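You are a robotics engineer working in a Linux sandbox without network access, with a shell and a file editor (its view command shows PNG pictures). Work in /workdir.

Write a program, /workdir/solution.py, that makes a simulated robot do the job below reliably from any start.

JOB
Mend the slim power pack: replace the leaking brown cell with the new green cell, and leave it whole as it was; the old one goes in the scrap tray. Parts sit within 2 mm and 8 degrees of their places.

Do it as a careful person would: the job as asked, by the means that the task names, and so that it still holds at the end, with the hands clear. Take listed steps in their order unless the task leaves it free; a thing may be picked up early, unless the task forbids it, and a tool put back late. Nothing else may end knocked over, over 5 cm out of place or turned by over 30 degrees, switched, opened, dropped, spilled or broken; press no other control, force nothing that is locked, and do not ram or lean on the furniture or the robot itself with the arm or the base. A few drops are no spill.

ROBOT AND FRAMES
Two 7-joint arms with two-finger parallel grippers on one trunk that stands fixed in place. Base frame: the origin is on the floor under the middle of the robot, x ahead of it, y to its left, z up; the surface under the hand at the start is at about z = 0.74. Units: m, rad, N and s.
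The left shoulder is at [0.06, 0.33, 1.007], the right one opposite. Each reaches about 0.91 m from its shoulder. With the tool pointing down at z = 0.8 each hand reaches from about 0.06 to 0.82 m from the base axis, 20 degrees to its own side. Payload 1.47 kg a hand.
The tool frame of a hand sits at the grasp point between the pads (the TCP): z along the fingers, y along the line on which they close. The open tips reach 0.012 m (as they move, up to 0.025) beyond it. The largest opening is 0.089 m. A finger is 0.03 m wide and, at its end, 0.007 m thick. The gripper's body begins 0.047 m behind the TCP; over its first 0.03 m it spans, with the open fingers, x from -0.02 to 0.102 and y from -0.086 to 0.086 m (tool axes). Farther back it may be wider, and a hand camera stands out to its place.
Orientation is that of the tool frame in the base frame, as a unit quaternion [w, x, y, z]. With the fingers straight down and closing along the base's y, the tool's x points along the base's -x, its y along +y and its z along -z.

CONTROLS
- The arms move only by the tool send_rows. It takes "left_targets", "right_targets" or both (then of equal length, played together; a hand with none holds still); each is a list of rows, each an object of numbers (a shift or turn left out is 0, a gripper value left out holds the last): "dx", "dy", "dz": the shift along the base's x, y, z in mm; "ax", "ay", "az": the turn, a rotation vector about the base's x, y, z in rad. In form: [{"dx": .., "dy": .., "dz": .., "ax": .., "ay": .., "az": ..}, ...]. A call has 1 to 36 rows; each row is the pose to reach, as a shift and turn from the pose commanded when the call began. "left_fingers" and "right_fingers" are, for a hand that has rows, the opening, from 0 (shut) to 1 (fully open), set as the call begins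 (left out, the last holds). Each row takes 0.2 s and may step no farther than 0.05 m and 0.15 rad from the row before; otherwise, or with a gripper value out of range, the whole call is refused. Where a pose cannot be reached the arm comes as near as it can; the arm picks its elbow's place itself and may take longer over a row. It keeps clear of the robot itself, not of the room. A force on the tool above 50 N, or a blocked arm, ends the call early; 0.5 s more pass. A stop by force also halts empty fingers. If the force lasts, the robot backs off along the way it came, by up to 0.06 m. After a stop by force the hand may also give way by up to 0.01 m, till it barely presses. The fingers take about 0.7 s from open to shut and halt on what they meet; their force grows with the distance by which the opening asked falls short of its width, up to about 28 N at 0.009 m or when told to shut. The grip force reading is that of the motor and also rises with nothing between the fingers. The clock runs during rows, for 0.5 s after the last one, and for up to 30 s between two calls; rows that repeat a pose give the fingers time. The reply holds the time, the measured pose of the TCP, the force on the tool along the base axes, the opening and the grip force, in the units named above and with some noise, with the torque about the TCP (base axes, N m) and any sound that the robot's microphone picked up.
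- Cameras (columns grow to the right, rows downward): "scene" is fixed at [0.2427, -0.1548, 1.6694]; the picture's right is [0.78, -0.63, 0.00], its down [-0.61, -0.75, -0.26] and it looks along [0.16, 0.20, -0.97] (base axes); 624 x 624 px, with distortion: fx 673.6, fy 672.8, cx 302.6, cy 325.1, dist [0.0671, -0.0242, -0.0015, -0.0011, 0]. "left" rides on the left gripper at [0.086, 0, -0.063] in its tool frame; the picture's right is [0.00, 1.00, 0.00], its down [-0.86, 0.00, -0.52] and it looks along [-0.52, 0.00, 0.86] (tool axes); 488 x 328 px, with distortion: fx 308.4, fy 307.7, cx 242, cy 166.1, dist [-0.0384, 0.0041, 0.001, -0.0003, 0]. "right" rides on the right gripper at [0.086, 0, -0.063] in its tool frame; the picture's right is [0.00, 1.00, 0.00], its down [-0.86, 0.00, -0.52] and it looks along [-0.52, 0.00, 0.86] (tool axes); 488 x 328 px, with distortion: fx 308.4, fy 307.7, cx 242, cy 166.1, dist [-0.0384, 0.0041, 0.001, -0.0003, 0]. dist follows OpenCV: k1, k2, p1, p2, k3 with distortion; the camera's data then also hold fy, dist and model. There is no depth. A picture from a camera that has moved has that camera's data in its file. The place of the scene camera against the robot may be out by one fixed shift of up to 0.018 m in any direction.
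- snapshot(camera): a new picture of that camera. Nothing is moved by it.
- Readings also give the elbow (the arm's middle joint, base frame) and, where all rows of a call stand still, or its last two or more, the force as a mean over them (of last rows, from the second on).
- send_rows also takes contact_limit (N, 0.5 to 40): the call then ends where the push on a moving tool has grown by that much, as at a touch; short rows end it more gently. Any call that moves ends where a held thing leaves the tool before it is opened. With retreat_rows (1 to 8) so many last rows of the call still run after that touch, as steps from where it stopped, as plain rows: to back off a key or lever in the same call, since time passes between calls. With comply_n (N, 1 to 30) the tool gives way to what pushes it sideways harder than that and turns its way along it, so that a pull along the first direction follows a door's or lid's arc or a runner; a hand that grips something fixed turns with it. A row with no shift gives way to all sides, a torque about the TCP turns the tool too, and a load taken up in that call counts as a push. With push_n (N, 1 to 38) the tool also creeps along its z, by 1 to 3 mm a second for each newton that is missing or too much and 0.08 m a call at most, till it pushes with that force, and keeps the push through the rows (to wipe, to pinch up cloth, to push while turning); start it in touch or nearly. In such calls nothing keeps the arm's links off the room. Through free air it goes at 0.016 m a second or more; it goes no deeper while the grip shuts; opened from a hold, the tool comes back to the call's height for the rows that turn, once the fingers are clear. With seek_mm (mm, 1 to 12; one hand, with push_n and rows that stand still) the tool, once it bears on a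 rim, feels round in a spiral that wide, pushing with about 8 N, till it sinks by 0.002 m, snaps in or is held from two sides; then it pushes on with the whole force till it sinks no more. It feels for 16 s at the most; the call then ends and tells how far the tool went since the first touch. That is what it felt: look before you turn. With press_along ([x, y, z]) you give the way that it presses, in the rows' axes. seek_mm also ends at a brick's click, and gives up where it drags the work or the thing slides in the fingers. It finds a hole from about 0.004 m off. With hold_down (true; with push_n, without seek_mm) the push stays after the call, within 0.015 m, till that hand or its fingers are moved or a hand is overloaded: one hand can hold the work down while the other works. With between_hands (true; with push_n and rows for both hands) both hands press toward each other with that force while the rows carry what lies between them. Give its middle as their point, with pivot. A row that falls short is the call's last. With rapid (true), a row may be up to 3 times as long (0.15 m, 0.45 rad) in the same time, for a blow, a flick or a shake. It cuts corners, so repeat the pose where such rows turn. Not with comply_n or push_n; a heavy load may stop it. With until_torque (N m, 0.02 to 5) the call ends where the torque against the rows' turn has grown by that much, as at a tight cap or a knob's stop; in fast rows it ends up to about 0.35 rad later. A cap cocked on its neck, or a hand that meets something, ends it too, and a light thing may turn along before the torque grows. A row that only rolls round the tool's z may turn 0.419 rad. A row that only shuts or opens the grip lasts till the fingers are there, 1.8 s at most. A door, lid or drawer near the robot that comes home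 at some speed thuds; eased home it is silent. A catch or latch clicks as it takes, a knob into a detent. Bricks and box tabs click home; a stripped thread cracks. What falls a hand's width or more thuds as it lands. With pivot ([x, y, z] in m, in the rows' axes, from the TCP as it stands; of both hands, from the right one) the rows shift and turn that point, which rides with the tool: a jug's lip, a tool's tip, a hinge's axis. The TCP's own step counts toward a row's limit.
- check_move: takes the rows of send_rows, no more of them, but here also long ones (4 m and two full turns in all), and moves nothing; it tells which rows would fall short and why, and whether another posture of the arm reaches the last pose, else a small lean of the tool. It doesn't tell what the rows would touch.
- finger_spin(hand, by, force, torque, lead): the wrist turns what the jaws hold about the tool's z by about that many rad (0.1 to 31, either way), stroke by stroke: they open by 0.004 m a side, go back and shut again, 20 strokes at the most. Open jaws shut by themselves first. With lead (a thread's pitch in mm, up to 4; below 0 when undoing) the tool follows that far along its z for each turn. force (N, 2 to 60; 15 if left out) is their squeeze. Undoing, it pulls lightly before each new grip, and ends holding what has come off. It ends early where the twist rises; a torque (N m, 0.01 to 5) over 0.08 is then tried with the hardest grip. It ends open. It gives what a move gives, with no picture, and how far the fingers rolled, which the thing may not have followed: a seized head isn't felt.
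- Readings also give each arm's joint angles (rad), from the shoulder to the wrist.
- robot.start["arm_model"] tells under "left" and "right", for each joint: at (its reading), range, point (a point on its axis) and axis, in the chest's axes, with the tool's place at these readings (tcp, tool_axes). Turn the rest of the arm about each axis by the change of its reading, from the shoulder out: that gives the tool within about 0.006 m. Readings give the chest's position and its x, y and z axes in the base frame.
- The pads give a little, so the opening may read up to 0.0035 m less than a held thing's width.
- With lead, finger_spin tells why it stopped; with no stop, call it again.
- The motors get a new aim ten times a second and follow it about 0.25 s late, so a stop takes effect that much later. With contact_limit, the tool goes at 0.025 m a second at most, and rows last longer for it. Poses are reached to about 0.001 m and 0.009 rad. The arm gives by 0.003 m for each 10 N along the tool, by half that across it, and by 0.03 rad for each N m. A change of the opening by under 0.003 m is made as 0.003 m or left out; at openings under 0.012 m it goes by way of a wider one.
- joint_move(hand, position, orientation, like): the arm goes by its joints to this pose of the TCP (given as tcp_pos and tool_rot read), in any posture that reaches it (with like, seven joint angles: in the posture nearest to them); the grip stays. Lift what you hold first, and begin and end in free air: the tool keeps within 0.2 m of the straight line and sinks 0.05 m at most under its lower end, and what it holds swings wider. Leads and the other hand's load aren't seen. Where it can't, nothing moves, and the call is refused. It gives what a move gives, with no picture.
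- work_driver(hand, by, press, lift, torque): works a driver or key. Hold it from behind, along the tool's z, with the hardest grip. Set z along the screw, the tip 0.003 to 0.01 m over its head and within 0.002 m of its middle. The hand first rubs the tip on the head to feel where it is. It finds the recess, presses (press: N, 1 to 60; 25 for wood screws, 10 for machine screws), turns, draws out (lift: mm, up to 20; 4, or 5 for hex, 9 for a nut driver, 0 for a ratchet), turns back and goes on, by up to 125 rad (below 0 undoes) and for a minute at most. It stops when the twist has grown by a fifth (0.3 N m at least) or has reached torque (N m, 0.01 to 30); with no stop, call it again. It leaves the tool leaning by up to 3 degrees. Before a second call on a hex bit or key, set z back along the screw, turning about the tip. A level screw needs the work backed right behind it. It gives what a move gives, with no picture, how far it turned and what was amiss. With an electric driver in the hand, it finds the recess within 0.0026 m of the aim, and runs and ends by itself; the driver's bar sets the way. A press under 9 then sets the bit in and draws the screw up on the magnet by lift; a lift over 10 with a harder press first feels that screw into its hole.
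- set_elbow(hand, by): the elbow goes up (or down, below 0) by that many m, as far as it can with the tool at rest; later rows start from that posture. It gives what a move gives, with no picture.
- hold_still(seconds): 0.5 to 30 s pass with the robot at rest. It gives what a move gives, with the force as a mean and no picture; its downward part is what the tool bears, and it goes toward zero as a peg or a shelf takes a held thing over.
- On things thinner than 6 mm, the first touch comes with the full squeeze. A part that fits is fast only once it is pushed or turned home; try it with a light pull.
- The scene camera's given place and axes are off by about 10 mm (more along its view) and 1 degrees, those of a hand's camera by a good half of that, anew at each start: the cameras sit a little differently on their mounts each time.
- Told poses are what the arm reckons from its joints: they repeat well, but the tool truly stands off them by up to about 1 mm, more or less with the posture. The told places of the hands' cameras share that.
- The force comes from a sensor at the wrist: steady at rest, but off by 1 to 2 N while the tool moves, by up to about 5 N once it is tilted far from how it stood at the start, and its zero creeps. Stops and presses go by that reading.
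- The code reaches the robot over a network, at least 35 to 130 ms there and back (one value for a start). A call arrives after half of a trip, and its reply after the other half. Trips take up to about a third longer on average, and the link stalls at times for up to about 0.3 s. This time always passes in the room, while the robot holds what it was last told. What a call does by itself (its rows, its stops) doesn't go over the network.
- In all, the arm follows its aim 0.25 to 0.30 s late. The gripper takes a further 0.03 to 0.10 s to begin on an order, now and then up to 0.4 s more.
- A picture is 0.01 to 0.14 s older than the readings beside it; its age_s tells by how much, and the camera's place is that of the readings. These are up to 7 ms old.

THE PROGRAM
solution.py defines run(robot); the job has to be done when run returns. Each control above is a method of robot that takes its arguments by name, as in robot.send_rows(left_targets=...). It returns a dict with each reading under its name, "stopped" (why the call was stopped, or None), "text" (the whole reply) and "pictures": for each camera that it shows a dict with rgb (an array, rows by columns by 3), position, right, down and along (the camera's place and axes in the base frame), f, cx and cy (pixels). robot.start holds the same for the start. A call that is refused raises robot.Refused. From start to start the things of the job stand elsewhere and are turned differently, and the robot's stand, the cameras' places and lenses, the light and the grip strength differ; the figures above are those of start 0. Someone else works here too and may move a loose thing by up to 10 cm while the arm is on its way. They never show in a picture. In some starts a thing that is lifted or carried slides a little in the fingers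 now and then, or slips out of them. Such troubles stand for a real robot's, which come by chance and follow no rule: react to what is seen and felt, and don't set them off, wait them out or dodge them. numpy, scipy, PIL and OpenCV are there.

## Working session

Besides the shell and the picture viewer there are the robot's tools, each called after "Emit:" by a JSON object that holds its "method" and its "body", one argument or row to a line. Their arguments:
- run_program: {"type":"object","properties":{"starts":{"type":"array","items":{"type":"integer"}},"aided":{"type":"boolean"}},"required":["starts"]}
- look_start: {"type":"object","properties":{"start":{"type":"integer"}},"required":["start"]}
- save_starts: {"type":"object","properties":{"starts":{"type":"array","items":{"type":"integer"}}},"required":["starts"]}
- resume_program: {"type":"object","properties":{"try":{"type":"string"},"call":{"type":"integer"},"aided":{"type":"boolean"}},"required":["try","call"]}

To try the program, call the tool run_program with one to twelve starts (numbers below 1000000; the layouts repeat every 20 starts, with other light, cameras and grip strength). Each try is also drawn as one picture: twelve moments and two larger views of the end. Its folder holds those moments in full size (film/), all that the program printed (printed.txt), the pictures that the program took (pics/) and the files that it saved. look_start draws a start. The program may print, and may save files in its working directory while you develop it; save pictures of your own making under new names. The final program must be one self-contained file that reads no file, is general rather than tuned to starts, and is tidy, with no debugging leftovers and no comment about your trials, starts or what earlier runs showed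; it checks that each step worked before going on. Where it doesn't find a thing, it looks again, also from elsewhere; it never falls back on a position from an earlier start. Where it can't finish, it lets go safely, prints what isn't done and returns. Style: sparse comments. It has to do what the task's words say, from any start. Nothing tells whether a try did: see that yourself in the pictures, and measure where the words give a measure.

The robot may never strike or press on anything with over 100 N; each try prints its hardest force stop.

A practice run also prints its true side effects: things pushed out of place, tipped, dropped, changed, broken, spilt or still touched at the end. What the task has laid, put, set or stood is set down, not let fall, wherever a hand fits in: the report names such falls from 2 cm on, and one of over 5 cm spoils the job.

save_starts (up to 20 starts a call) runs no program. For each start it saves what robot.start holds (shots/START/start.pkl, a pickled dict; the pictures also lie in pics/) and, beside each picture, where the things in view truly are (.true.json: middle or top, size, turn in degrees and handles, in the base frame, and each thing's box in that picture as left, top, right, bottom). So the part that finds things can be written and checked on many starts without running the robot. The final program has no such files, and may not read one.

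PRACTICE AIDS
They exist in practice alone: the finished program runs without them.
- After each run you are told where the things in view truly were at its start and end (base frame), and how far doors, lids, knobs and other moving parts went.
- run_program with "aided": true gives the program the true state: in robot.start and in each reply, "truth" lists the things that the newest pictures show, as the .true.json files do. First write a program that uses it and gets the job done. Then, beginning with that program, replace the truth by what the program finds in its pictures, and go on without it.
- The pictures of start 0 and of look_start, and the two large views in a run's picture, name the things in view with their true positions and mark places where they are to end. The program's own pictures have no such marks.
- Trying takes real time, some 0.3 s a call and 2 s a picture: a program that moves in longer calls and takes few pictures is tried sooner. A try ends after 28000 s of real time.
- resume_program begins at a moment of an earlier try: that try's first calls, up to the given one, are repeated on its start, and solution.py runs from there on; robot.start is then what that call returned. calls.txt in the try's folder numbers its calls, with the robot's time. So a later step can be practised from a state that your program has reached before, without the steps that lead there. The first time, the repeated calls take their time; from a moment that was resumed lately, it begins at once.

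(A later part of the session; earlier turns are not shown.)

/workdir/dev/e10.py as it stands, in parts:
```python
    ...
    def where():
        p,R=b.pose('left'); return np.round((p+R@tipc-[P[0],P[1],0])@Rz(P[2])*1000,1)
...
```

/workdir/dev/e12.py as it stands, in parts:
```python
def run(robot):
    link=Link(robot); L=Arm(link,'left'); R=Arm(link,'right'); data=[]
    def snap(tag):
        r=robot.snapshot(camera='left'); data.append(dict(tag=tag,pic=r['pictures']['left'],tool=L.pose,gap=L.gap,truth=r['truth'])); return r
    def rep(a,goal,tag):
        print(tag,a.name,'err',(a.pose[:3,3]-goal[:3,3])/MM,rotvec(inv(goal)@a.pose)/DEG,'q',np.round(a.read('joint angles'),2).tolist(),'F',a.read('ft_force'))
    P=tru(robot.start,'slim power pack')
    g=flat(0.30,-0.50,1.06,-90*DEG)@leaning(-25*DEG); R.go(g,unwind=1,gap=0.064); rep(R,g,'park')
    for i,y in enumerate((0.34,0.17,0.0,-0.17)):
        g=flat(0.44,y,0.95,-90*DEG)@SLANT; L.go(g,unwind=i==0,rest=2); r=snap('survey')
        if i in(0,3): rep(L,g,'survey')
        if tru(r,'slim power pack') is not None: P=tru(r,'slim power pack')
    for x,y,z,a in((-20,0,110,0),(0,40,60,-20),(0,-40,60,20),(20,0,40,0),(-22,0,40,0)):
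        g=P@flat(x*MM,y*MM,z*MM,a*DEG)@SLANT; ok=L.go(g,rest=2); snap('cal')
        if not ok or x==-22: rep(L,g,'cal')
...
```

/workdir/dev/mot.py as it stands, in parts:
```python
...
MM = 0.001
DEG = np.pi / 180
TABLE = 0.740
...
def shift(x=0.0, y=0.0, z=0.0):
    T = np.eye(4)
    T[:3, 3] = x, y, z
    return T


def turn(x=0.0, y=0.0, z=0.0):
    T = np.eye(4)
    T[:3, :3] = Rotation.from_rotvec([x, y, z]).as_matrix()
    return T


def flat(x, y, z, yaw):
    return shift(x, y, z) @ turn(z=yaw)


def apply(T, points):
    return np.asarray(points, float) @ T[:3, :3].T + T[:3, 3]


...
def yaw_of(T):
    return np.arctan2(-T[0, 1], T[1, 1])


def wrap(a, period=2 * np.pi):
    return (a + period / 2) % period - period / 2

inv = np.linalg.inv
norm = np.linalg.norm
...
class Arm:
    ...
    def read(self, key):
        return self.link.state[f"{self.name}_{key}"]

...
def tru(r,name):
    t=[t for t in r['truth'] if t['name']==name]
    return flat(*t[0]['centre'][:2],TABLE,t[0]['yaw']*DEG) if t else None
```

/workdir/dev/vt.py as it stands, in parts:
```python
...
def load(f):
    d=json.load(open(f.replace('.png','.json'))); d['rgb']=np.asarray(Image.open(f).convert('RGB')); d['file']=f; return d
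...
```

View /workdir/runs/013_start15/film.png

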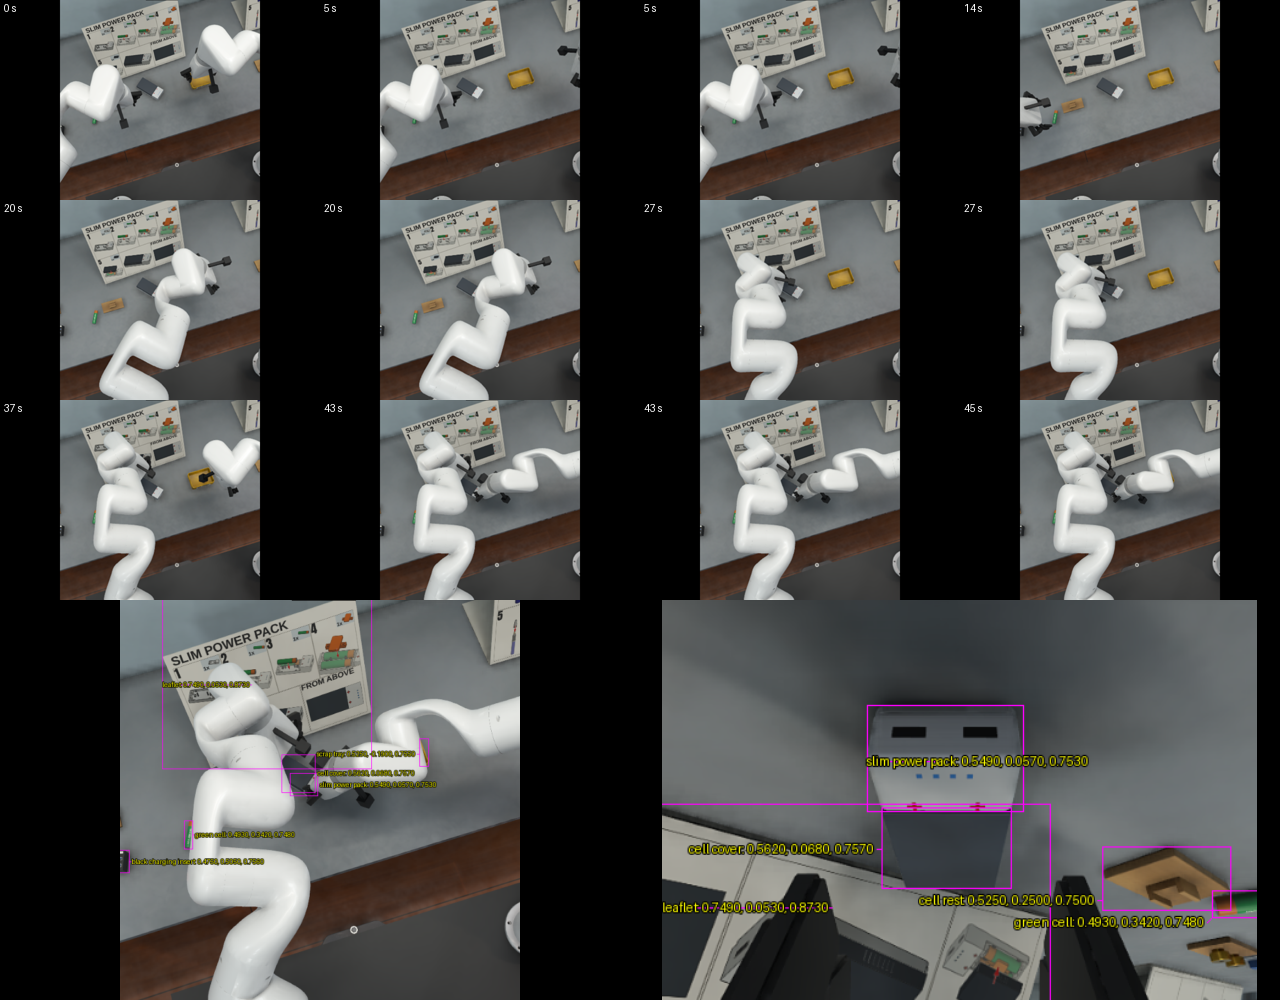

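```bash
cd /workdir; cat > /tmp/a.py <<'E'
exec(open('dev/mot.py').read())
import glob
from PIL import Image
allm=[];ims=[]
for f in sorted(glob.glob('runs/01[34]_*/data.pkl')):
    D=pickle.load(open(f,'rb'));m=[]
    for d in D:
        p=d['pic'];E=np.eye(4);E[:3,:3]=np.array([p['right'],p['down'],p['along']]).T;E[:3,3]=p['position']
        C=inv(d['tool'])@E; m.append(np.r_[C[:3,3]*1000,C[:3,2]*1000,C[0,0]*1000])
    print(f[5:16],np.mean(m,0),np.std(m,0));allm+=m
    if len(ims)<20: ims+=[d['pic']['rgb'] for d in D[:5]]
print(np.mean(allm,0))
Image.fromarray(np.vstack([np.hstack(ims[i:i+5]) for i in range(0,20,5)])).resize((1830,984)).save('/tmp/m.png')
E
python /tmp/a.py
```

```text
013_start0/ [  85.411    0.265  -63.669 -518.436    0.336  855.158    0.22 ] [0.142 0.329 0.199 0.386 0.421 0.233 0.681]
013_start12 [  86.914    0.193  -62.911 -516.518   -1.37   856.247   -2.264] [0.13  0.454 0.11  0.772 0.629 0.442 0.953]
013_start15 [  86.177    0.874  -63.23  -516.031    0.347  856.554    1.581] [0.403 0.216 0.341 0.418 1.186 0.247 0.76 ]
013_start8/ [  85.957    1.005  -63.348 -516.631    1.667  856.224    0.778] [0.27  0.18  0.289 0.652 0.901 0.396 0.711]
014_start21 [  87.184   -0.132  -62.693 -516.398    1.383  856.334    0.487] [0.217 0.436 0.122 0.641 0.895 0.381 0.475]
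014_start22 [  86.217    0.85   -63.269 -516.261    0.332  856.425   -0.708] [0.268 0.106 0.21  0.445 1.076 0.278 0.575]
014_start23 [  86.782   -0.749  -62.928 -517.429   -1.098  855.747    0.852] [0.128 0.234 0.22  0.458 0.852 0.271 0.662]
014_start24 [  86.018   -0.969  -63.439 -517.332   -1.351  855.811   -1.129] [0.275 0.191 0.117 0.459 0.77  0.274 0.672]
014_start25 [  86.701    0.503  -62.848 -516.911    1.826  856.045    1.234] [0.227 0.233 0.148 0.766 0.459 0.46  0.973]
014_start26 [  86.302    0.693  -63.17  -516.699   -1.403  856.152    0.591] [0.307 0.176 0.15  0.714 0.83  0.398 0.916]
014_start27 [  86.409    1.081  -63.157 -517.531    0.903  855.679    0.396] [0.302 0.176 0.082 0.732 0.817 0.453 0.778]
014_start29 [  86.218    1.135  -63.107 -517.249   -0.131  855.866   -0.198] [0.217 0.131 0.217 0.575 0.824 0.334 0.794]
[  86.358    0.396  -63.147 -516.952    0.12   856.02     0.153]
```

View /tmp/m.png

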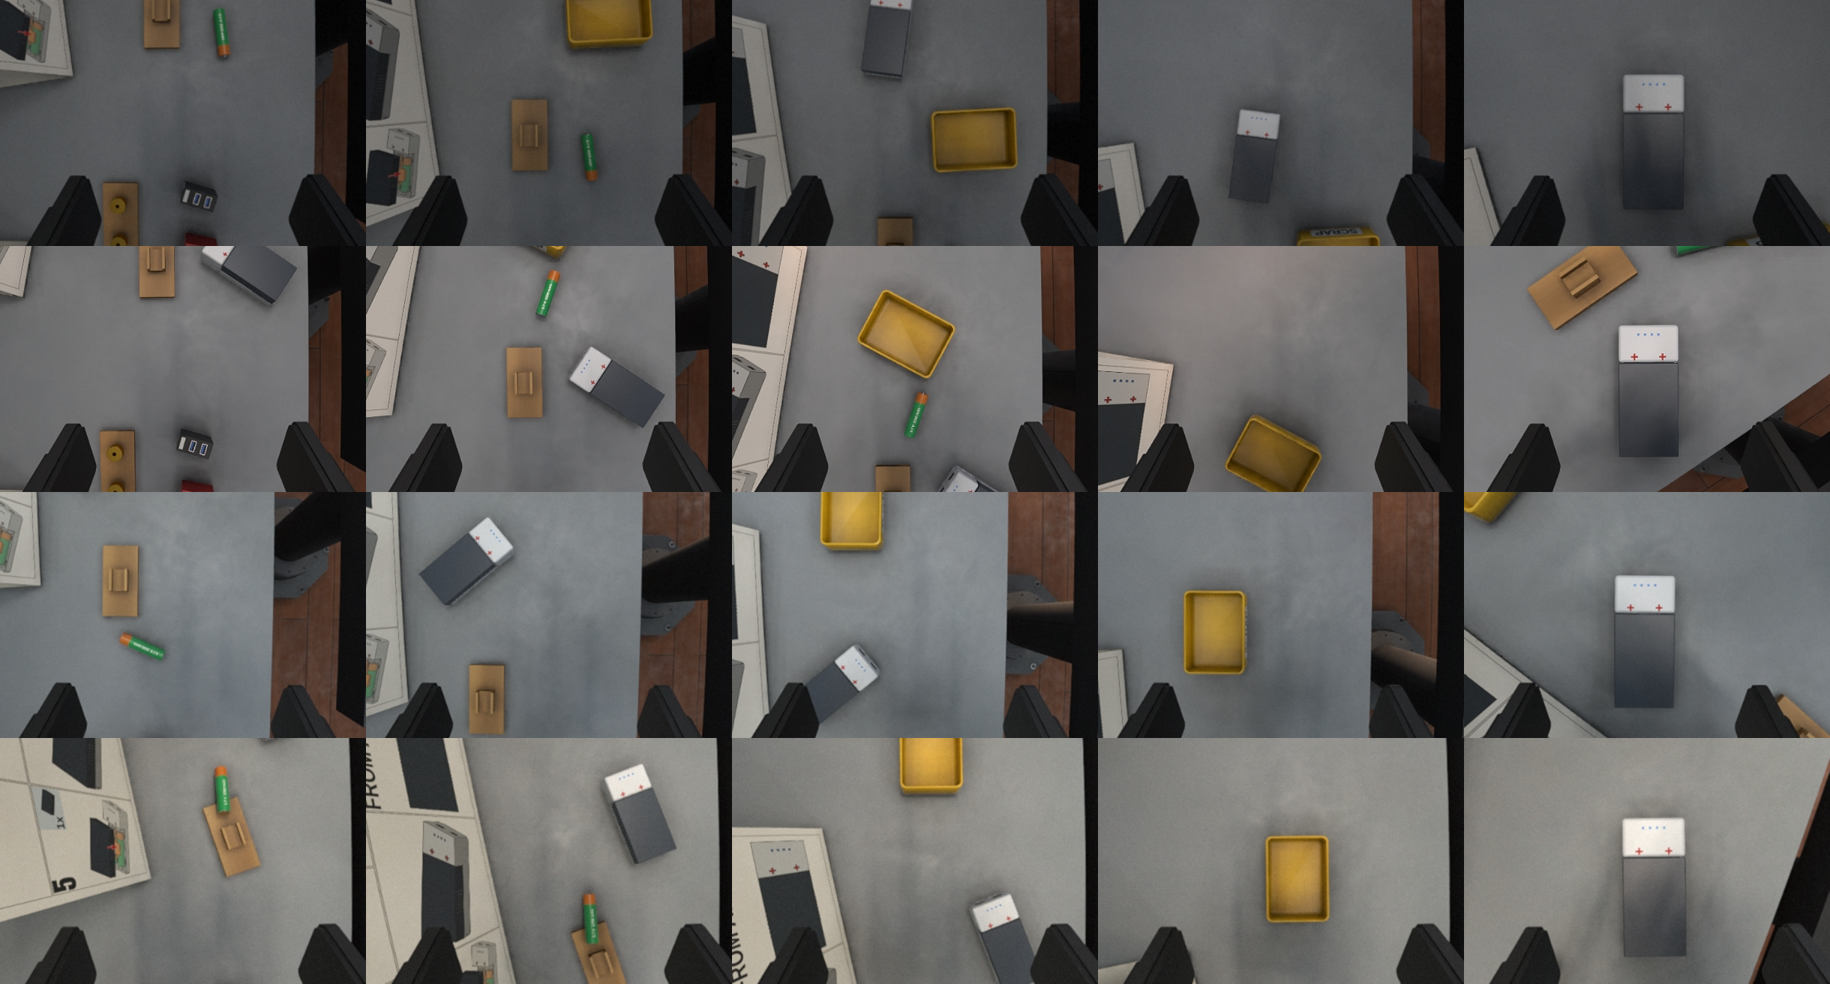

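```bash
cd /workdir; cat > dev/vis.py <<'E'

LENS = shift(0.0863, 0, -0.0632) @ turn(y=-31.13 * DEG) @ turn(z=np.pi / 2)
PACK_TOP = 27 * MM
MARKS = np.array([[31, -12.5, 27], [31, 12.5, 27]] + [[51.35, y, 27] for y in (-9, -3, 3, 9)]) * MM
LIGHT = np.float32([1, 1, 1]) / 3


def reach_of_tips(gap):
    return np.sqrt(0.055 ** 2 - (gap / 2 - 0.0085) ** 2) - 0.0296


def nudge(v):
    return shift(*v[:3]) @ turn(*v[3:6])


def blur(image, sigma):
    return cv2.GaussianBlur(image, (0, 0), sigma)


def sample(image, uv, outside=cv2.BORDER_REPLICATE):
    uv = np.float32(uv)
    grid = uv if uv.ndim == 3 else uv[None]
    values = cv2.remap(image, grid[..., 0], grid[..., 1], cv2.INTER_LINEAR, borderMode=outside)
    return values if uv.ndim == 3 else values[0]


class Shot:
    """A hand camera's picture, scaled so that the bare table reads 1 in each colour."""

    def __init__(self, picture, tool, gap, lens):
        self.tool, self.gap = tool, gap
        self.focal = np.array([picture["f"], picture["fy"]])
        self.centre = np.array([picture["cx"], picture["cy"]])
        self.dist = np.array(picture["dist"], float)
        rgb = np.float32(picture["rgb"]) + 1
        grey = rgb.mean(2)
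        plain = grey > 0.6 * np.median(grey)
        self.image = np.float32(rgb / np.median(rgb[plain] / grey[plain, None], 0) / np.median(grey[plain]))
        self.mount(lens)

    def mount(self, lens):
        self.eye = self.tool @ lens
        self.clear = np.zeros(self.image.shape[:2], np.float32)
        self.clear[2:-2, 2:-2] = 1
        tip = reach_of_tips(self.gap)
        for side in (-1, 1):
            box = [[x, side * (self.gap / 2 + y), tip + z] for x in (-0.016, 0.016)
                   for y, z in ((-0.0005, 0.0005), (0.009, 0.0005), (0.015, -0.01), (0.02, -0.05), (-0.0005, -0.05))]
            cv2.fillConvexPoly(self.clear, cv2.convexHull(np.int32(self.pixels(apply(self.tool, box)).round())), 0)

    def pixels(self, points, eye=None):
        eye = self.eye if eye is None else eye
        p = (points - eye[:3, 3]) @ eye[:3, :3]
        x, y = np.moveaxis((p[..., :2] / np.maximum(p[..., 2:], 1e-3)).clip(-2, 2), -1, 0)
        k1, k2, p1, p2, k3 = self.dist
        r = x * x + y * y
        g = 1 + r * (k1 + r * (k2 + r * k3))
        return self.centre + self.focal * np.stack([x * g + 2 * p1 * x * y + p2 * (r + 2 * x * x),
                                                    y * g + p1 * (r + 2 * y * y) + 2 * p2 * x * y], -1)

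    def points(self, uv, z):
        flat_uv = (np.reshape(uv, (-1, 1, 2)) - self.centre) / self.focal
        xy = cv2.undistortPoints(flat_uv, np.eye(3), self.dist)[:, 0]
        rays = np.c_[xy, np.ones(len(xy))] @ self.eye[:3, :3].T
        return self.eye[:3, 3] + rays * (z - self.eye[2, 3]) / np.minimum(rays[:, 2:], -0.05)

    def colours(self, points):
        return sample(self.image, self.pixels(points))

    def sees(self, points):
        return sample(self.clear, self.pixels(points), cv2.BORDER_CONSTANT) > 0.99

    def edges(self, points, along, outward, colour, reach, least):
        """Where, across each expected edge, the colour falls most steeply from inside to outside."""
        uv = self.pixels(points)
        tangent = self.pixels(points + along * MM) - uv
        normal = tangent[:, ::-1] * [1, -1] / norm(tangent, axis=1, keepdims=True)
        normal *= np.sign(((self.pixels(points + outward * MM) - uv) * normal).sum(1, keepdims=True))
        steps = np.arange(-reach - 1, reach + 1.1, 0.5)
        profile = sample(blur(self.image @ colour, 0.8), uv[:, None] + normal[:, None] * steps[:, None])
        fall = profile[:, :-2] - profile[:, 2:]
        best = (fall * (1 - 0.4 * (steps[1:-1] / reach) ** 2))[:, 1:-1].argmax(1) + 1
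        a, b, c = (fall[np.arange(len(best)), best + i] for i in (-1, 0, 1))
        offset = steps[best + 1] + 0.25 * ((a - c) / np.minimum(a + c - 2 * b, -1e-6)).clip(-2, 2)
        return uv + normal * offset[:, None], normal, (b > least) & (abs(offset) < reach - 0.25)


def outline(segments, spacing=1.5):
    """Points, directions and outward directions along segments (start, end, outward) given in mm."""
    rows = []
    for start, end, outward in segments:
        length = norm(np.subtract(end, start))
        for point in np.linspace(start, end, int(length / spacing) + 2):
            rows.append([point * MM, np.subtract(end, start) / length, outward])
    return np.moveaxis(np.array(rows, float), 1, 0)


def finger_outline(gap, d=(7.7, 0.0, 0.65)):
    g, z = gap / 2 / MM, reach_of_tips(gap) / MM
    one = np.array([[(15, g + 3.7, z), (15, g + 6.3, z), (1, 0, 1)],
                    [(12, g, z - d[1]), (-11, g, z - d[1]), (0, -1, 1)],
                    [(-15 + d[2], g, z - 4), (-15 + d[2], g, z - 18), (-1, -1, 0)],
                    [(15, g + d[0], z - 1.5), (15, g + d[0], z - 10), (1, 1, 0)]])
    return outline(np.r_[one, one * [1, -1, 1]], 1.6)


def spot(shot, point, colour, radius):
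    """The centre of a small coloured mark near the point, in pixels."""
    uv = shot.pixels(point)
    radius = max(2.2, radius * shot.focal[0] / norm(point - shot.eye[:3, 3]))
    offsets = np.moveaxis(np.mgrid[-1.3:1.31:0.1, -1.3:1.31:0.1], 0, -1) * radius
    far = norm(offsets, axis=2) / radius
    for _ in range(5):
        patch = sample(shot.image, uv + offsets)
        white = np.median(patch[(far > 1) & (far < 1.3)], 0)
        ink = (patch / white - 1) @ colour * (far < 1)
        if ink.max() < 0.08 or white.min() < 1.1:
            return None
        ink = np.maximum(ink - 0.25 * ink.max(), 0)
        uv = uv + np.tensordot(ink, offsets) / ink.sum()
    return uv if sample(shot.clear, [uv], cv2.BORDER_CONSTANT)[0] > 0.99 else None


def marks_seen(shot, pack):
    """Indices and pixels of the head's crosses and lamps."""
    found = [spot(shot, p, *((np.float32([0.5, -1, -0.3]), 3.6 * MM) if i < 2 else (np.float32([-1, -0.3, 0.5]), 2.4 * MM)))
             for i, p in enumerate(apply(pack, MARKS))]
    index = [i for i, uv in enumerate(found) if uv is not None]
    return index, np.reshape([found[i] for i in index], (-1, 2))


def fit_pack(shot, pack):
    top = pack[2, 3] + PACK_TOP
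    for count in (2, 6):
        index, uv = marks_seen(shot, pack)
        if index[:2] != [0, 1]:
            return None
        seen = shot.points(uv[:count], top)[:, :2]
        model = MARKS[index[:count], :2]
        good = norm(seen - apply(pack, MARKS[index[:count]])[:, :2], axis=1) < (2 * MM if count > 2 else 1)
        if good.sum() < 2:
            return None
        seen, model = seen[good] @ [1, 1j], model[good] @ [1, 1j]
        yaw = np.angle(np.vdot(model - model.mean(), seen - seen.mean()))
        origin = seen.mean() - model.mean() * np.exp(1j * yaw)
        pack = flat(origin.real, origin.imag, pack[2, 3], yaw)
    return pack


def find_pack(shot, table):
    """The pack's pose from two red crosses on a white head that stands out from what is round it."""
    r, g, b = np.moveaxis(shot.image, 2, 0)
    scale = shot.focal[0] / (shot.eye[2, 3] - table - PACK_TOP) * MM
    red = (r - (g + b) / 2) / (blur(g, 2 * scale) + 0.1)
    red = blur(red, 1.2 * scale) - blur(red, 3 * scale)
    v, u = np.nonzero((red == cv2.dilate(red, np.ones((7, 7)))) & (red > 0.025) & (blur(g, 3 * scale) > 0.95))
    order = np.argsort(-red[v, u])[:30]
    v, u = v[order], u[order]
    if len(u) < 2:
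        return None
    places = shot.points(np.c_[u, v], table + PACK_TOP)
    head = np.array([[x, y, 27] for x in (38, 45) for y in (-21, -7, 7, 21)]) * MM
    round_it = np.array([[x, y, 27] for x, y in ((44, 39), (44, -39), (15, 12.5), (15, -12.5), (0, 12.5), (0, -12.5))]) * MM
    best, pack = 0.1, None
    for a in places:
        for b in places[abs(norm(places - a, axis=1) - 0.025) < 0.004]:
            pose = flat(*(a + b)[:2] / 2, table, np.arctan2(a[0] - b[0], b[1] - a[1])) @ shift(-MARKS[0, 0])
            white = np.sort(shot.colours(apply(pose, head)).min(1))[1]
            score = 1 - np.sort(shot.colours(apply(pose, round_it)).min(1))[-2] / white
            if white > 1.1 and score > best:
                fitted = fit_pack(shot, pose)
                if fitted is not None:
                    best, pack = score, fitted
    return pack
E
cat > dev/f2.py <<'E'
exec(open('dev/mot.py').read());exec(open('dev/vis.py').read())
import glob,sys
from scipy.sparse import lil_matrix
USECAM=int(sys.argv[1])
G=[]
for f in sorted(glob.glob('runs/01[34]_*/data.pkl')):
    D=pickle.load(open(f,'rb'));o=f[5:16];S=[]
    for d in D:
        tool=d['tool']
        if USECAM:
            p=d['pic'];E=np.eye(4);E[:3,:3]=Rotation.from_matrix(np.array([p['right'],p['down'],p['along']]).T).as_matrix();E[:3,3]=p['position'];tool=E@inv(LENS)
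        s=Shot(d['pic'],tool,d['gap'],LENS);P=find_pack(s,TABLE);T=tru(d,'slim power pack')
        o+=' | '+('--' if P is None else 'FALSE' if T is None else '%.0f %.0f %.0f n%d'%(*(P-T)[:2,3]/MM,wrap(yaw_of(P)-yaw_of(T))/DEG,len(marks_seen(s,P)[0])))
        if d['tag']=='cal' and P is not None: S.append((s,*marks_seen(s,P)));Q=P
    if not USECAM: print(o)
    s=S[0][0];X,A,N=finger_outline(s.gap)
    g=np.minimum(s.image@LIGHT,.8)
    C=np.stack(np.meshgrid(*[np.arange(-a,a+1,b) for a,b in((12,1),(12,1),(24,2))]),-1).reshape(-1,1,3)*MM
    v=[sample(g,s.pixels(X+k*N*MM-C@LENS[:3,:3].T,LENS)).mean(1) for k in(1,-1)]
    c=np.r_[C[(v[0]-v[1]).argmax(),0],0,0,0]
    G.append([S,np.r_[c,Q[:2,3],yaw_of(Q),TABLE]])
def meas(S,v,d,reach):
    out=[]
    for s,_,_ in S:
        s.mount(LENS@nudge(v));X,A,N=finger_outline(s.gap,d);R=s.tool[:3,:3].T
        out.append(s.edges(apply(s.tool,X),A@R,N@R,-LIGHT,reach,.05))
    return out
def res1(S,v,E,d,M,zs):
    lens=LENS@nudge(v);P=flat(v[6],v[7],v[9],v[8]);X=finger_outline(.0888,d)[0]
    r=[(s.pixels(apply(P,M[i]),s.tool@lens)-uv).ravel() for s,i,uv in S]
    u=S[0][0].pixels(X,lens)
    return np.concatenate(r),np.concatenate([((u-e)*n).sum(1)*ok for e,n,ok in E]),np.r_[v[:3]/.005*.3,v[3:6]/.01*.3,(v[9]-TABLE)/zs*.3]
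d=np.array([7.7,0,.65]);M=MARKS
for g in G:
    for reach in(6,3,3):
        E=meas(g[0],g[1],d,reach)
        g[1]=least_squares(lambda v:np.concatenate(res1(g[0],v,E,d,M,.003)),g[1],x_scale=.001,loss='soft_l1',f_scale=.4).x
    r=res1(g[0],g[1],E,d,M,.003);print(g[1][:6]*1000,round(g[1][9]*1000,1),'marks',r[0].std().round(2),'fing',r[1].std().round(2),np.mean([e[2].mean() for e in E]).round(2)); g.append(E)
def mk(w): return np.array([[31,-w[0],27],[31,w[0],27]]+[[w[1],y*w[2],27] for y in(-1.5,-.5,.5,1.5)])*MM
def res(w): return np.concatenate([np.concatenate(res1(g[0],v,g[2],w[:3]*1000,mk(w[3:6]*1000),.003)) for g,v in zip(G,w[6:].reshape(-1,10))])
s=least_squares(res,np.r_[d/1000,.0125,.05135,.006,np.ravel([g[1] for g in G])],x_scale=.001,loss='soft_l1',f_scale=.4,max_nfev=8)
print(s.x[:6]*1000,s.cost);V=s.x[6:].reshape(-1,10);print(V[:,:6].mean(0)*1000,V[:,:6].std(0)*1000,V[:,9]*1000)
E
python dev/f2.py 0; python dev/f2.py 1
```

```text
013_start0/ | -- | -- | -7 -7 1 n2 | -7 -3 0 n6 | -8 -3 0 n6 | -8 1 0 n6 | -5 -4 0 n6 | -- | -7 -3 0 n6 | -7 -3 0 n6
013_start12 | -- | -2 -1 1 n6 | -- | -- | -1 -2 1 n6 | -1 -1 1 n6 | -0 -1 1 n6 | -1 -2 1 n6 | -0 -2 1 n6 | -0 -2 1 n6
013_start15 | -- | 2 1 -0 n6 | 4 5 -0 n6 | -- | 4 2 -0 n6 | 5 1 -0 n6 | 3 3 -0 n6 | 6 3 -1 n6 | 4 2 -0 n6 | 4 2 -0 n6
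013_start8/ | -- | -12 -3 1 n6 | -15 5 1 n6 | -- | -8 -2 1 n6 | -10 -1 1 n6 | -5 -3 0 n6 | -9 0 0 n6 | -7 -4 1 n6 | -7 -3 1 n6
014_start21 | -- | -- | 1 2 0 n6 | 2 -4 0 n6 | 3 4 -0 n6 | 6 2 -0 n6 | 2 4 -0 n6 | 5 2 -0 n6 | 3 4 -0 n6 | 4 4 -0 n6
014_start22 | -- | -- | -1 3 -0 n6 | -- | -4 1 -0 n6 | -4 2 -0 n6 | -3 1 -0 n6 | -4 3 -0 n6 | -3 0 -0 n6 | -3 0 -0 n6
014_start23 | -- | 3 -5 1 n2 | 2 -5 1 n6 | -- | 2 -6 1 n6 | -0 -6 1 n6 | 4 -5 1 n6 | -- | 2 -6 1 n6 | --
014_start24 | -- | -1 8 1 n6 | -3 6 1 n6 | -- | 0 6 1 n6 | 2 5 1 n6 | -2 6 1 n6 | -0 6 1 n6 | 1 6 1 n6 | --
014_start25 | -- | -- | -4 -4 0 n6 | -- | -1 -5 -0 n6 | -1 -4 -0 n6 | -0 -6 0 n6 | -0 -5 0 n6 | -1 -4 -0 n6 | -1 -4 0 n6
014_start26 | -- | -- | 3 -1 0 n6 | -- | 2 -3 0 n6 | 0 -2 -0 n6 | 4 -3 0 n6 | 3 -1 0 n6 | 2 -3 0 n6 | 2 -3 0 n6
014_start27 | -- | 1 -2 -0 n6 | -- | -- | -2 -3 -0 n6 | -4 -2 -0 n6 | 1 -3 -0 n6 | -- | -1 -5 -0 n6 | --
014_start29 | -- | -- | 3 1 -0 n6 | 4 -3 -0 n6 | 3 2 -1 n6 | 4 2 -0 n6 | 1 2 -0 n6 | 3 1 -0 n6 | 2 3 -1 n6 | 2 2 -0 n6
[-5.368  0.806  7.323 -7.614 -5.342  6.249] 739.5 marks 0.25 fing 0.36 0.93
[  1.886  -1.911  -2.1    -5.279 -11.855   9.528] 743.7 marks 0.78 fing 0.68 0.59
[  0.069  -6.447   5.319  -3.658   5.644 -11.617] 739.4 marks 0.36 fing 0.35 0.79
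[ -3.623  -2.119  10.617  10.057 -10.744   3.47 ] 743.4 marks 0.71 fing 0.64 0.58
[ 5.154 -2.855 -9.025 -5.151 -4.949 -5.852] 740.0 marks 0.4 fing 0.16 1.0
[-2.26  -2.785  9.3    4.762 -3.716 -4.881] 738.4 marks 0.34 fing 0.36 0.82
[ 2.811  4.594  0.134 -4.671 -1.154  8.548] 738.8 marks 0.35 fing 0.23 0.99
[-1.999 -5.042 -1.394  4.621  0.335 11.025] 739.3 marks 0.35 fing 0.33 0.88
[-3.464  1.713 -3.947 -4.961  2.762 -1.758] 740.0 marks 0.31 fing 0.18 1.0
[ 2.122 -0.225  9.081 -0.961  5.071  2.933] 738.7 marks 0.43 fing 0.29 0.88
[-0.536  2.048 12.697  2.202 -4.426  1.644] 739.4 marks 0.33 fing 0.34 0.83
[  2.139  -1.792  -5.089  -7.488   3.174 -10.629] 739.3 marks 0.33 fing 0.25 0.99
[ 6.99  -0.951 -0.417 12.581 51.028  5.989] 160.63793662859712
[-0.24  -0.762  4.036 -0.706 -2.272  0.709] [2.885 2.959 6.814 5.653 6.195 7.476] [738.107 742.44  738.077 742.245 738.7   737.245 737.529 737.861 738.736 737.555 738.175 737.973]
[-4.851  1.044  7.184 -4.998 -9.422  7.156] 740.8 marks 0.46 fing 0.34 0.93
[  1.637  -1.563  -2.26   -1.706 -10.035   9.164] 744.4 marks 0.79 fing 0.68 0.59
[  0.037  -6.31    5.259  -2.248   5.931 -11.509] 739.2 marks 0.28 fing 0.36 0.79
[ -3.358  -2.14   10.618  10.058 -12.996   3.597] 743.1 marks 0.68 fing 0.61 0.58
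[ 5.159 -2.926 -8.995 -5.884 -4.962 -5.682] 739.4 marks 0.36 fing 0.16 1.0
[-2.214 -2.576  9.217  6.916 -4.195 -5.17 ] 739.2 marks 0.33 fing 0.35 0.82
[ 2.608  4.682  0.093 -3.81   0.355  8.165] 739.9 marks 0.39 fing 0.18 0.98
[-2.309 -5.311 -1.286  2.052  2.618 10.365] 739.9 marks 0.36 fing 0.38 0.89
[-3.586  1.261 -3.787 -9.321  3.746 -1.77 ] 739.1 marks 0.36 fing 0.19 1.0
[ 1.871 -0.384  9.134 -2.678  7.056  2.464] 738.9 marks 0.39 fing 0.29 0.88
[-0.47   2.193 12.644  3.78  -4.927  1.858] 738.8 marks 0.41 fing 0.33 0.83
[  1.828  -1.492  -5.206  -4.642   5.39  -11.376] 738.6 marks 0.22 fing 0.24 0.99
[ 6.98  -0.98  -0.433 12.566 51.019  5.984] 158.26216076890918
[-0.276 -0.683  4.03   0.155 -2.044  0.592] [2.784 2.951 6.793 5.555 7.206 7.454] [739.614 743.118 737.982 741.893 738.003 738.01  738.458 738.546 737.749 737.785 737.625 737.276]
```

```bash
cd /workdir; cat >> dev/f2.py <<'E'
from PIL import Image
ims=[]
for k in(0,1,2,3,4,5):
    S,v,E=G[k];s=S[0][0];im=cv2.resize((255*(s.image[215:]/2).clip(0,1)**.6).astype('uint8'),None,fx=4,fy=4,interpolation=cv2.INTER_CUBIC)
    for u in s.pixels(finger_outline(.0888,d)[0],LENS@nudge(v)): cv2.circle(im,(int(u[0]*4+2),int(u[1]*4+2-860)),2,(255,0,0),-1)
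    for u in E[0][0][E[0][2]]: cv2.circle(im,(int(u[0]*4+2),int(u[1]*4+2-860)),1,(0,255,0),-1)
    ims.append(np.hstack([im[:,40:560],im[:,1400:1920]]))
Image.fromarray(np.vstack([np.hstack(ims[i:i+2]) for i in range(0,6,2)])).save('/tmp/m.png')
E
python dev/f2.py 1 >/dev/null
```

```text
(no output)
```

View /tmp/m.png

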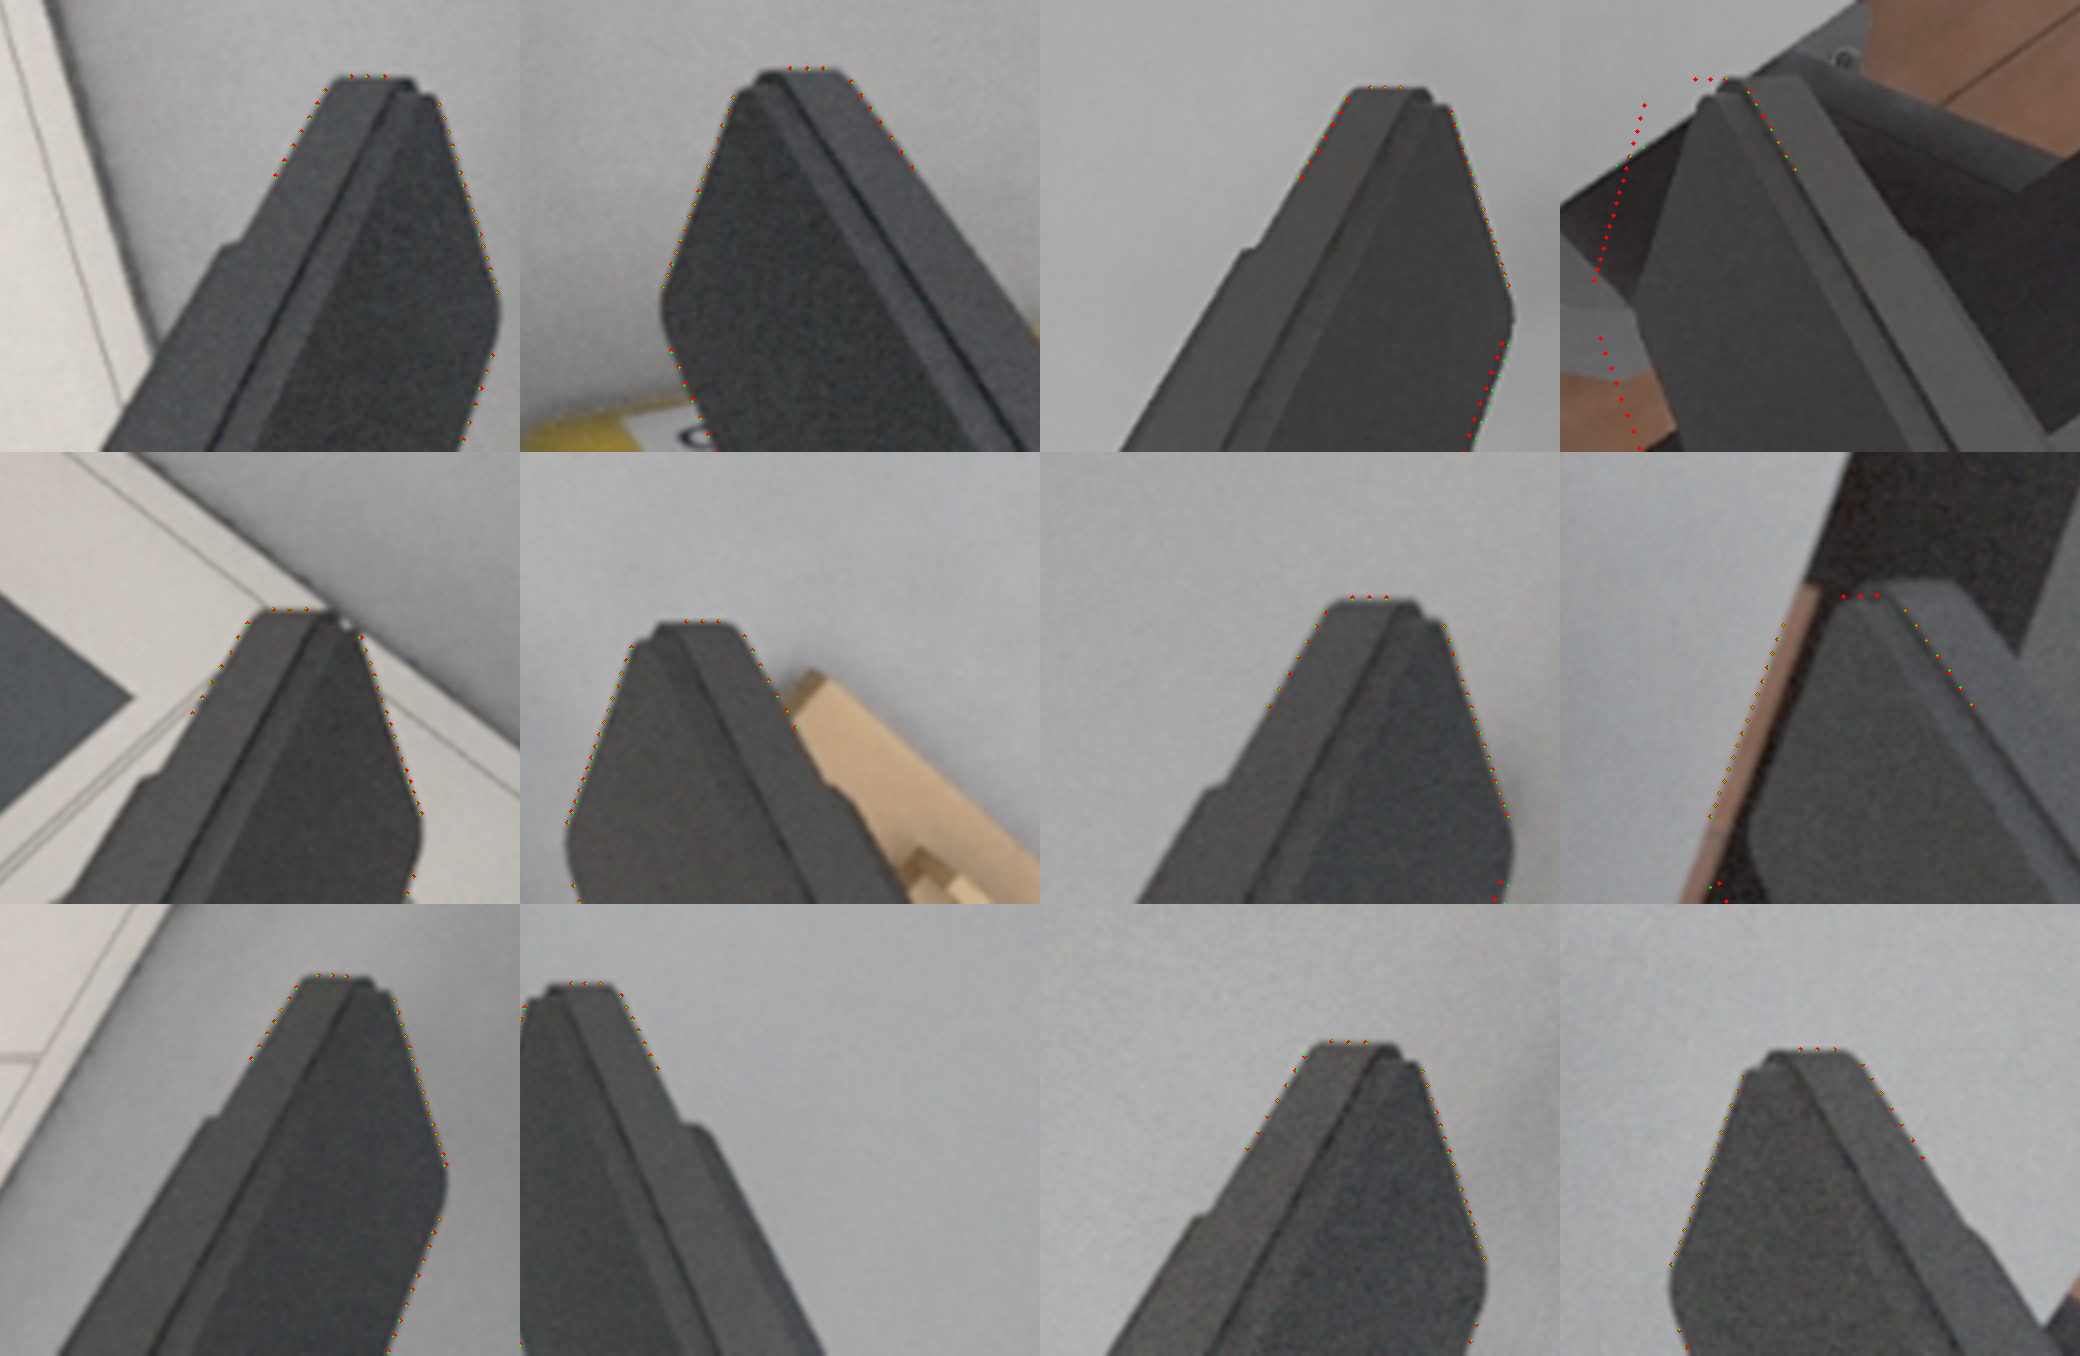

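```bash
cd /workdir; python - <<'E'
s=open('dev/vis.py').read()
a=s.index('def finger_outline');b=s.index('def spot(')
s=s[:a]+'''def finger_outline(gap, d=(7.2, -0.5, 0.0, 0, 0)):
    g, z = gap / 2 / MM, reach_of_tips(gap) / MM + d[3]
    x = d[4]
    one = np.array([[(15+x, g + 3.4, z), (15+x, g + 6, z), (1, 0, 1)],
                    [(12+x, g, z - d[1]), (-11+x, g, z - d[1]), (0, -1, 1)],
                    [(-15+x + d[2], g, z - 4), (-15+x + d[2], g, z - 18), (-1, -1, 0)],
                    [(15+x, g + d[0], z - 1.5), (15+x, g + d[0], z - 10), (1, 1, 0)]])
    return outline(np.r_[one, one * [1, -1, 1]], 1.6)


'''+s[b:]
open('dev/vis.py','w').write(s)
E
cat > dev/f2.py <<'E'
exec(open('dev/mot.py').read());exec(open('dev/vis.py').read())
import glob,sys
USECAM=int(sys.argv[1])
G=[]
def meas(S,v,d,reach):
    out=[]
    for s in S:
        s.mount(LENS@nudge(v));X,A,N=finger_outline(.0888,d);R=s.tool[:3,:3].T
        e,n,ok=s.edges(apply(s.tool,X),A@R,N@R,-LIGHT,reach,.07)
        back=sample(s.image@LIGHT,e+3*n); ok&=(back>.6)&(back<1.25)&(e>2).all(1)&(e<[485,325]).all(1)
        out.append(np.where(ok[:,None],e,np.nan))
    out=np.array(out);ok=np.isfinite(out[...,0]).sum(0)>0;out[:,~ok]=0
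    return np.nanmedian(out,0),n,ok
d=np.array([7.2,-.5,0,0,0]);M=MARKS
def res1(S,v,E,d,M,zs):
    lens=LENS@nudge(v);P=flat(v[6],v[7],v[9],v[8]);X=finger_outline(.0888,d)[0]
    r=[(s.pixels(apply(P,M[i]),s.tool@lens)-uv).ravel() for s,i,uv in S]+[np.zeros(0)]
    e,n,ok=E
    return np.concatenate(r),((A0.pixels(X,lens)-e)*n).sum(1)*ok*2,np.r_[v[:3]/.005*.3,v[3:6]/.01*.3,(v[9]-TABLE)/zs*.3]
for f in sorted(glob.glob('runs/01[34]_*/data.pkl')):
    D=pickle.load(open(f,'rb'));o=f[5:16];S=[];A=[]
    for x in D[:9]:
        tool=x['tool']
        if USECAM:
            p=x['pic'];E=np.eye(4);E[:3,:3]=Rotation.from_matrix(np.array([p['right'],p['down'],p['along']]).T).as_matrix();E[:3,3]=p['position'];tool=E@inv(LENS)
        A.append(Shot(x['pic'],tool,x['gap'],LENS))
    A0=A[0];X,_,N=finger_outline(.0888)
    g=blur(np.minimum(np.max([s.image@LIGHT for s in A],0),.9),1)
    C=np.stack(np.meshgrid(*[np.arange(-a,a+1,b) for a,b in((12,1),(12,1),(24,2))]),-1).reshape(-1,1,3)*MM
    v=[sample(g,A0.pixels(X+k*N*MM-C@LENS[:3,:3].T,LENS)).mean(1) for k in(1,-1)]
    v=np.r_[C[(v[0]-v[1]).argmax(),0],0,0,0,0,0,0,TABLE]
    for reach in(6,3):
        E=meas(A,v,d,reach);v=least_squares(lambda v:np.concatenate(res1([],v,E,d,M,.003)),v,x_scale=.001,loss='soft_l1',f_scale=.4).x
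    v0=v.copy()
    for s,x in zip(A,D):
        s.mount(LENS@nudge(v));P=find_pack(s,TABLE);T=tru(x,'slim power pack')
        o+=' | '+('--' if P is None else 'FALSE' if T is None else '%.0f %.0f %.0f n%d'%(*(P-T)[:2,3]/MM,wrap(yaw_of(P)-yaw_of(T))/DEG,len(marks_seen(s,P)[0])))
        if P is not None: S.append((s,*marks_seen(s,P)));Q=P
    if not USECAM: print(o)
    v[6:9]=*Q[:2,3],yaw_of(Q)
    for reach in(3,3):
        E=meas(A,v,d,reach);v=least_squares(lambda v:np.concatenate(res1(S,v,E,d,M,.003)),v,x_scale=.001,loss='soft_l1',f_scale=.4).x
    r=res1(S,v,E,d,M,.003);print(v[:6]*1000,round(v[9]*1000,1),'marks',r[0].std().round(2),'fing',r[1].std().round(2)/2,E[2].mean().round(2)); G.append([S,v,E])
def mk(w): return np.array([[31,-w[0],27],[31,w[0],27]]+[[w[1],y*w[2],27] for y in(-1.5,-.5,.5,1.5)])*MM
def res(w): return np.concatenate([np.concatenate(res1(g[0],v,g[2],w[:5]*1000,mk(w[5:8]*1000),.0004)) for g,v in zip(G,w[8:].reshape(-1,10))])
s=least_squares(res,np.r_[d/1000,.0125,.05135,.006,np.ravel([g[1] for g in G])],x_scale=.001,loss='soft_l1',f_scale=.4,max_nfev=10)
print(s.x[:8]*1000,s.cost);V=s.x[8:].reshape(-1,10);print(V[:,:6].mean(0)*1000,V[:,:6].std(0)*1000,V[:,9]*1000)
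print([tuple(r.std().round(2).item() for r in res1(g[0],v,g[2],s.x[:5]*1000,mk(s.x[5:8]*1000),1)[:2]) for g,v in zip(G,V)])
E
python dev/f2.py 0; python dev/f2.py 1 | tail -3
```

```text
013_start0/ | -- | -- | -1 0 0 n2 | -1 -0 0 n6 | -0 -0 0 n6 | 0 -0 -0 n6 | -0 -0 -0 n6 | -- | -0 0 -0 n6
[-5.353  1.112  8.085 -7.154 -5.491  6.104] 738.4 marks 0.24 fing 0.175 0.88
013_start12 | -- | 1 -0 0 n6 | -- | -- | 0 -0 0 n6 | 1 1 0 n6 | 0 0 0 n6 | 1 0 0 n6 | 0 1 0 n6
[-1.39  -0.086  3.586 -1.626 -3.865  9.307] 737.1 marks 0.39 fing 0.185 0.88
013_start15 | -- | -2 0 0 n6 | -2 -0 0 n6 | -- | -1 0 1 n6 | -0 -0 0 n6 | -1 0 0 n6 | -1 -0 0 n6 | -0 0 0 n6
[  0.128  -6.333   6.207  -5.454   5.285 -11.344] 738.2 marks 0.29 fing 0.115 0.75
013_start8/ | -- | -1 -1 0 n6 | -1 -1 0 n6 | -- | -1 -0 0 n6 | -0 -1 -0 n6 | -1 -1 -0 n6 | -0 -1 -0 n6 | -0 -0 -0 n6
[-5.798 -0.383 15.284 11.713 -5.029 12.456] 738.4 marks 0.35 fing 0.165 0.74
014_start21 | -- | -- | -0 -0 0 n6 | -1 -1 1 n6 | 0 0 0 n6 | 1 -0 0 n6 | 1 -0 0 n6 | 1 -0 0 n6 | 0 -0 0 n6
[ 4.945 -2.873 -8.084 -8.025 -3.556 -6.133] 738.5 marks 0.33 fing 0.13 0.96
014_start22 | -- | -- | -1 1 -0 n6 | -- | 0 1 0 n6 | 1 1 -0 n6 | 0 1 -0 n6 | 1 0 -0 n6 | 0 1 -0 n6
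[-1.713 -2.484 10.038  5.052 -8.008 -3.582] 737.3 marks 0.32 fing 0.13 0.75
014_start23 | -- | -1 1 0 n2 | -1 -0 0 n6 | -- | 0 -0 1 n6 | 0 -0 1 n6 | -0 -1 0 n6 | -- | 0 0 0 n6
[ 2.595  4.957  0.853 -3.416  0.268  7.831] 738.1 marks 0.32 fing 0.145 1.0
014_start24 | -- | -1 4 0 n6 | -1 1 0 n6 | -- | 0 2 0 n6 | 1 0 0 n6 | 0 1 0 n6 | 0 0 0 n6 | 1 1 0 n6
[-2.207 -5.289 -0.309 -0.746  2.107 10.717] 737.4 marks 0.3 fing 0.125 0.82
014_start25 | -- | -- | -2 1 0 n6 | -- | -0 -1 0 n6 | 1 -1 0 n6 | -0 -1 0 n6 | 0 -1 0 n6 | 0 -1 0 n6
[-3.372  1.778 -3.022 -6.734  2.25  -1.426] 738.7 marks 0.26 fing 0.16 1.0
014_start26 | -- | -- | 1 1 0 n6 | -- | 0 1 0 n6 | 1 0 -0 n6 | 0 0 -0 n6 | 0 -0 -0 n6 | 1 0 0 n6
[ 1.775  0.006  9.849 -1.402  7.766  2.201] 737.7 marks 0.35 fing 0.175 0.82
014_start27 | -- | -0 1 -0 n6 | -- | -- | 0 0 -0 n6 | 1 0 -0 n6 | -0 0 -0 n6 | -- | 0 0 -0 n6
[-0.532  2.334 13.425  2.677 -4.394  1.616] 738.5 marks 0.29 fing 0.17 0.83
014_start29 | -- | -- | -0 1 0 n6 | -0 -0 0 n6 | 0 0 0 n6 | 0 0 0 n6 | 0 0 0 n6 | 0 -0 0 n6 | 0 0 0 n6
[  2.145  -1.361  -4.277  -6.085   3.196 -10.39 ] 738.4 marks 0.27 fing 0.135 0.94
[ 6.906 -1.029 -0.387 -2.335  1.156 12.615 51.096  6.005] 50.94394330184394
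[-0.746 -0.333  2.332 -1.037 -0.69   1.368] [3.1   3.048 7.058 5.681 4.538 7.732] [740.226 739.214 740.076 740.23  740.321 739.495 739.906 739.462 740.677 739.786 740.248 740.272]
[(0.17, 0.29), (0.38, 0.33), (0.24, 0.33), (0.27, 0.28), (0.25, 0.24), (0.25, 0.21), (0.3, 0.26), (0.24, 0.25), (0.17, 0.28), (0.26, 0.26), (0.21, 0.28), (0.17, 0.28)]
[ 6.828 -1.144 -0.487 -2.354  1.355 12.603 51.084  6.   ] 50.63763278497792
[-0.708 -0.421  2.346 -0.601 -1.004  1.461] [2.98  3.064 7.053 6.007 5.713 7.898] [741.656 739.859 739.64  739.919 740.054 740.076 740.7   740.254 739.993 739.935 739.867 739.55 ]
[(0.3, 0.28), (0.33, 0.32), (0.17, 0.33), (0.27, 0.31), (0.23, 0.24), (0.16, 0.2), (0.33, 0.26), (0.21, 0.25), (0.26, 0.28), (0.28, 0.23), (0.33, 0.26), (0.1, 0.27)]
```

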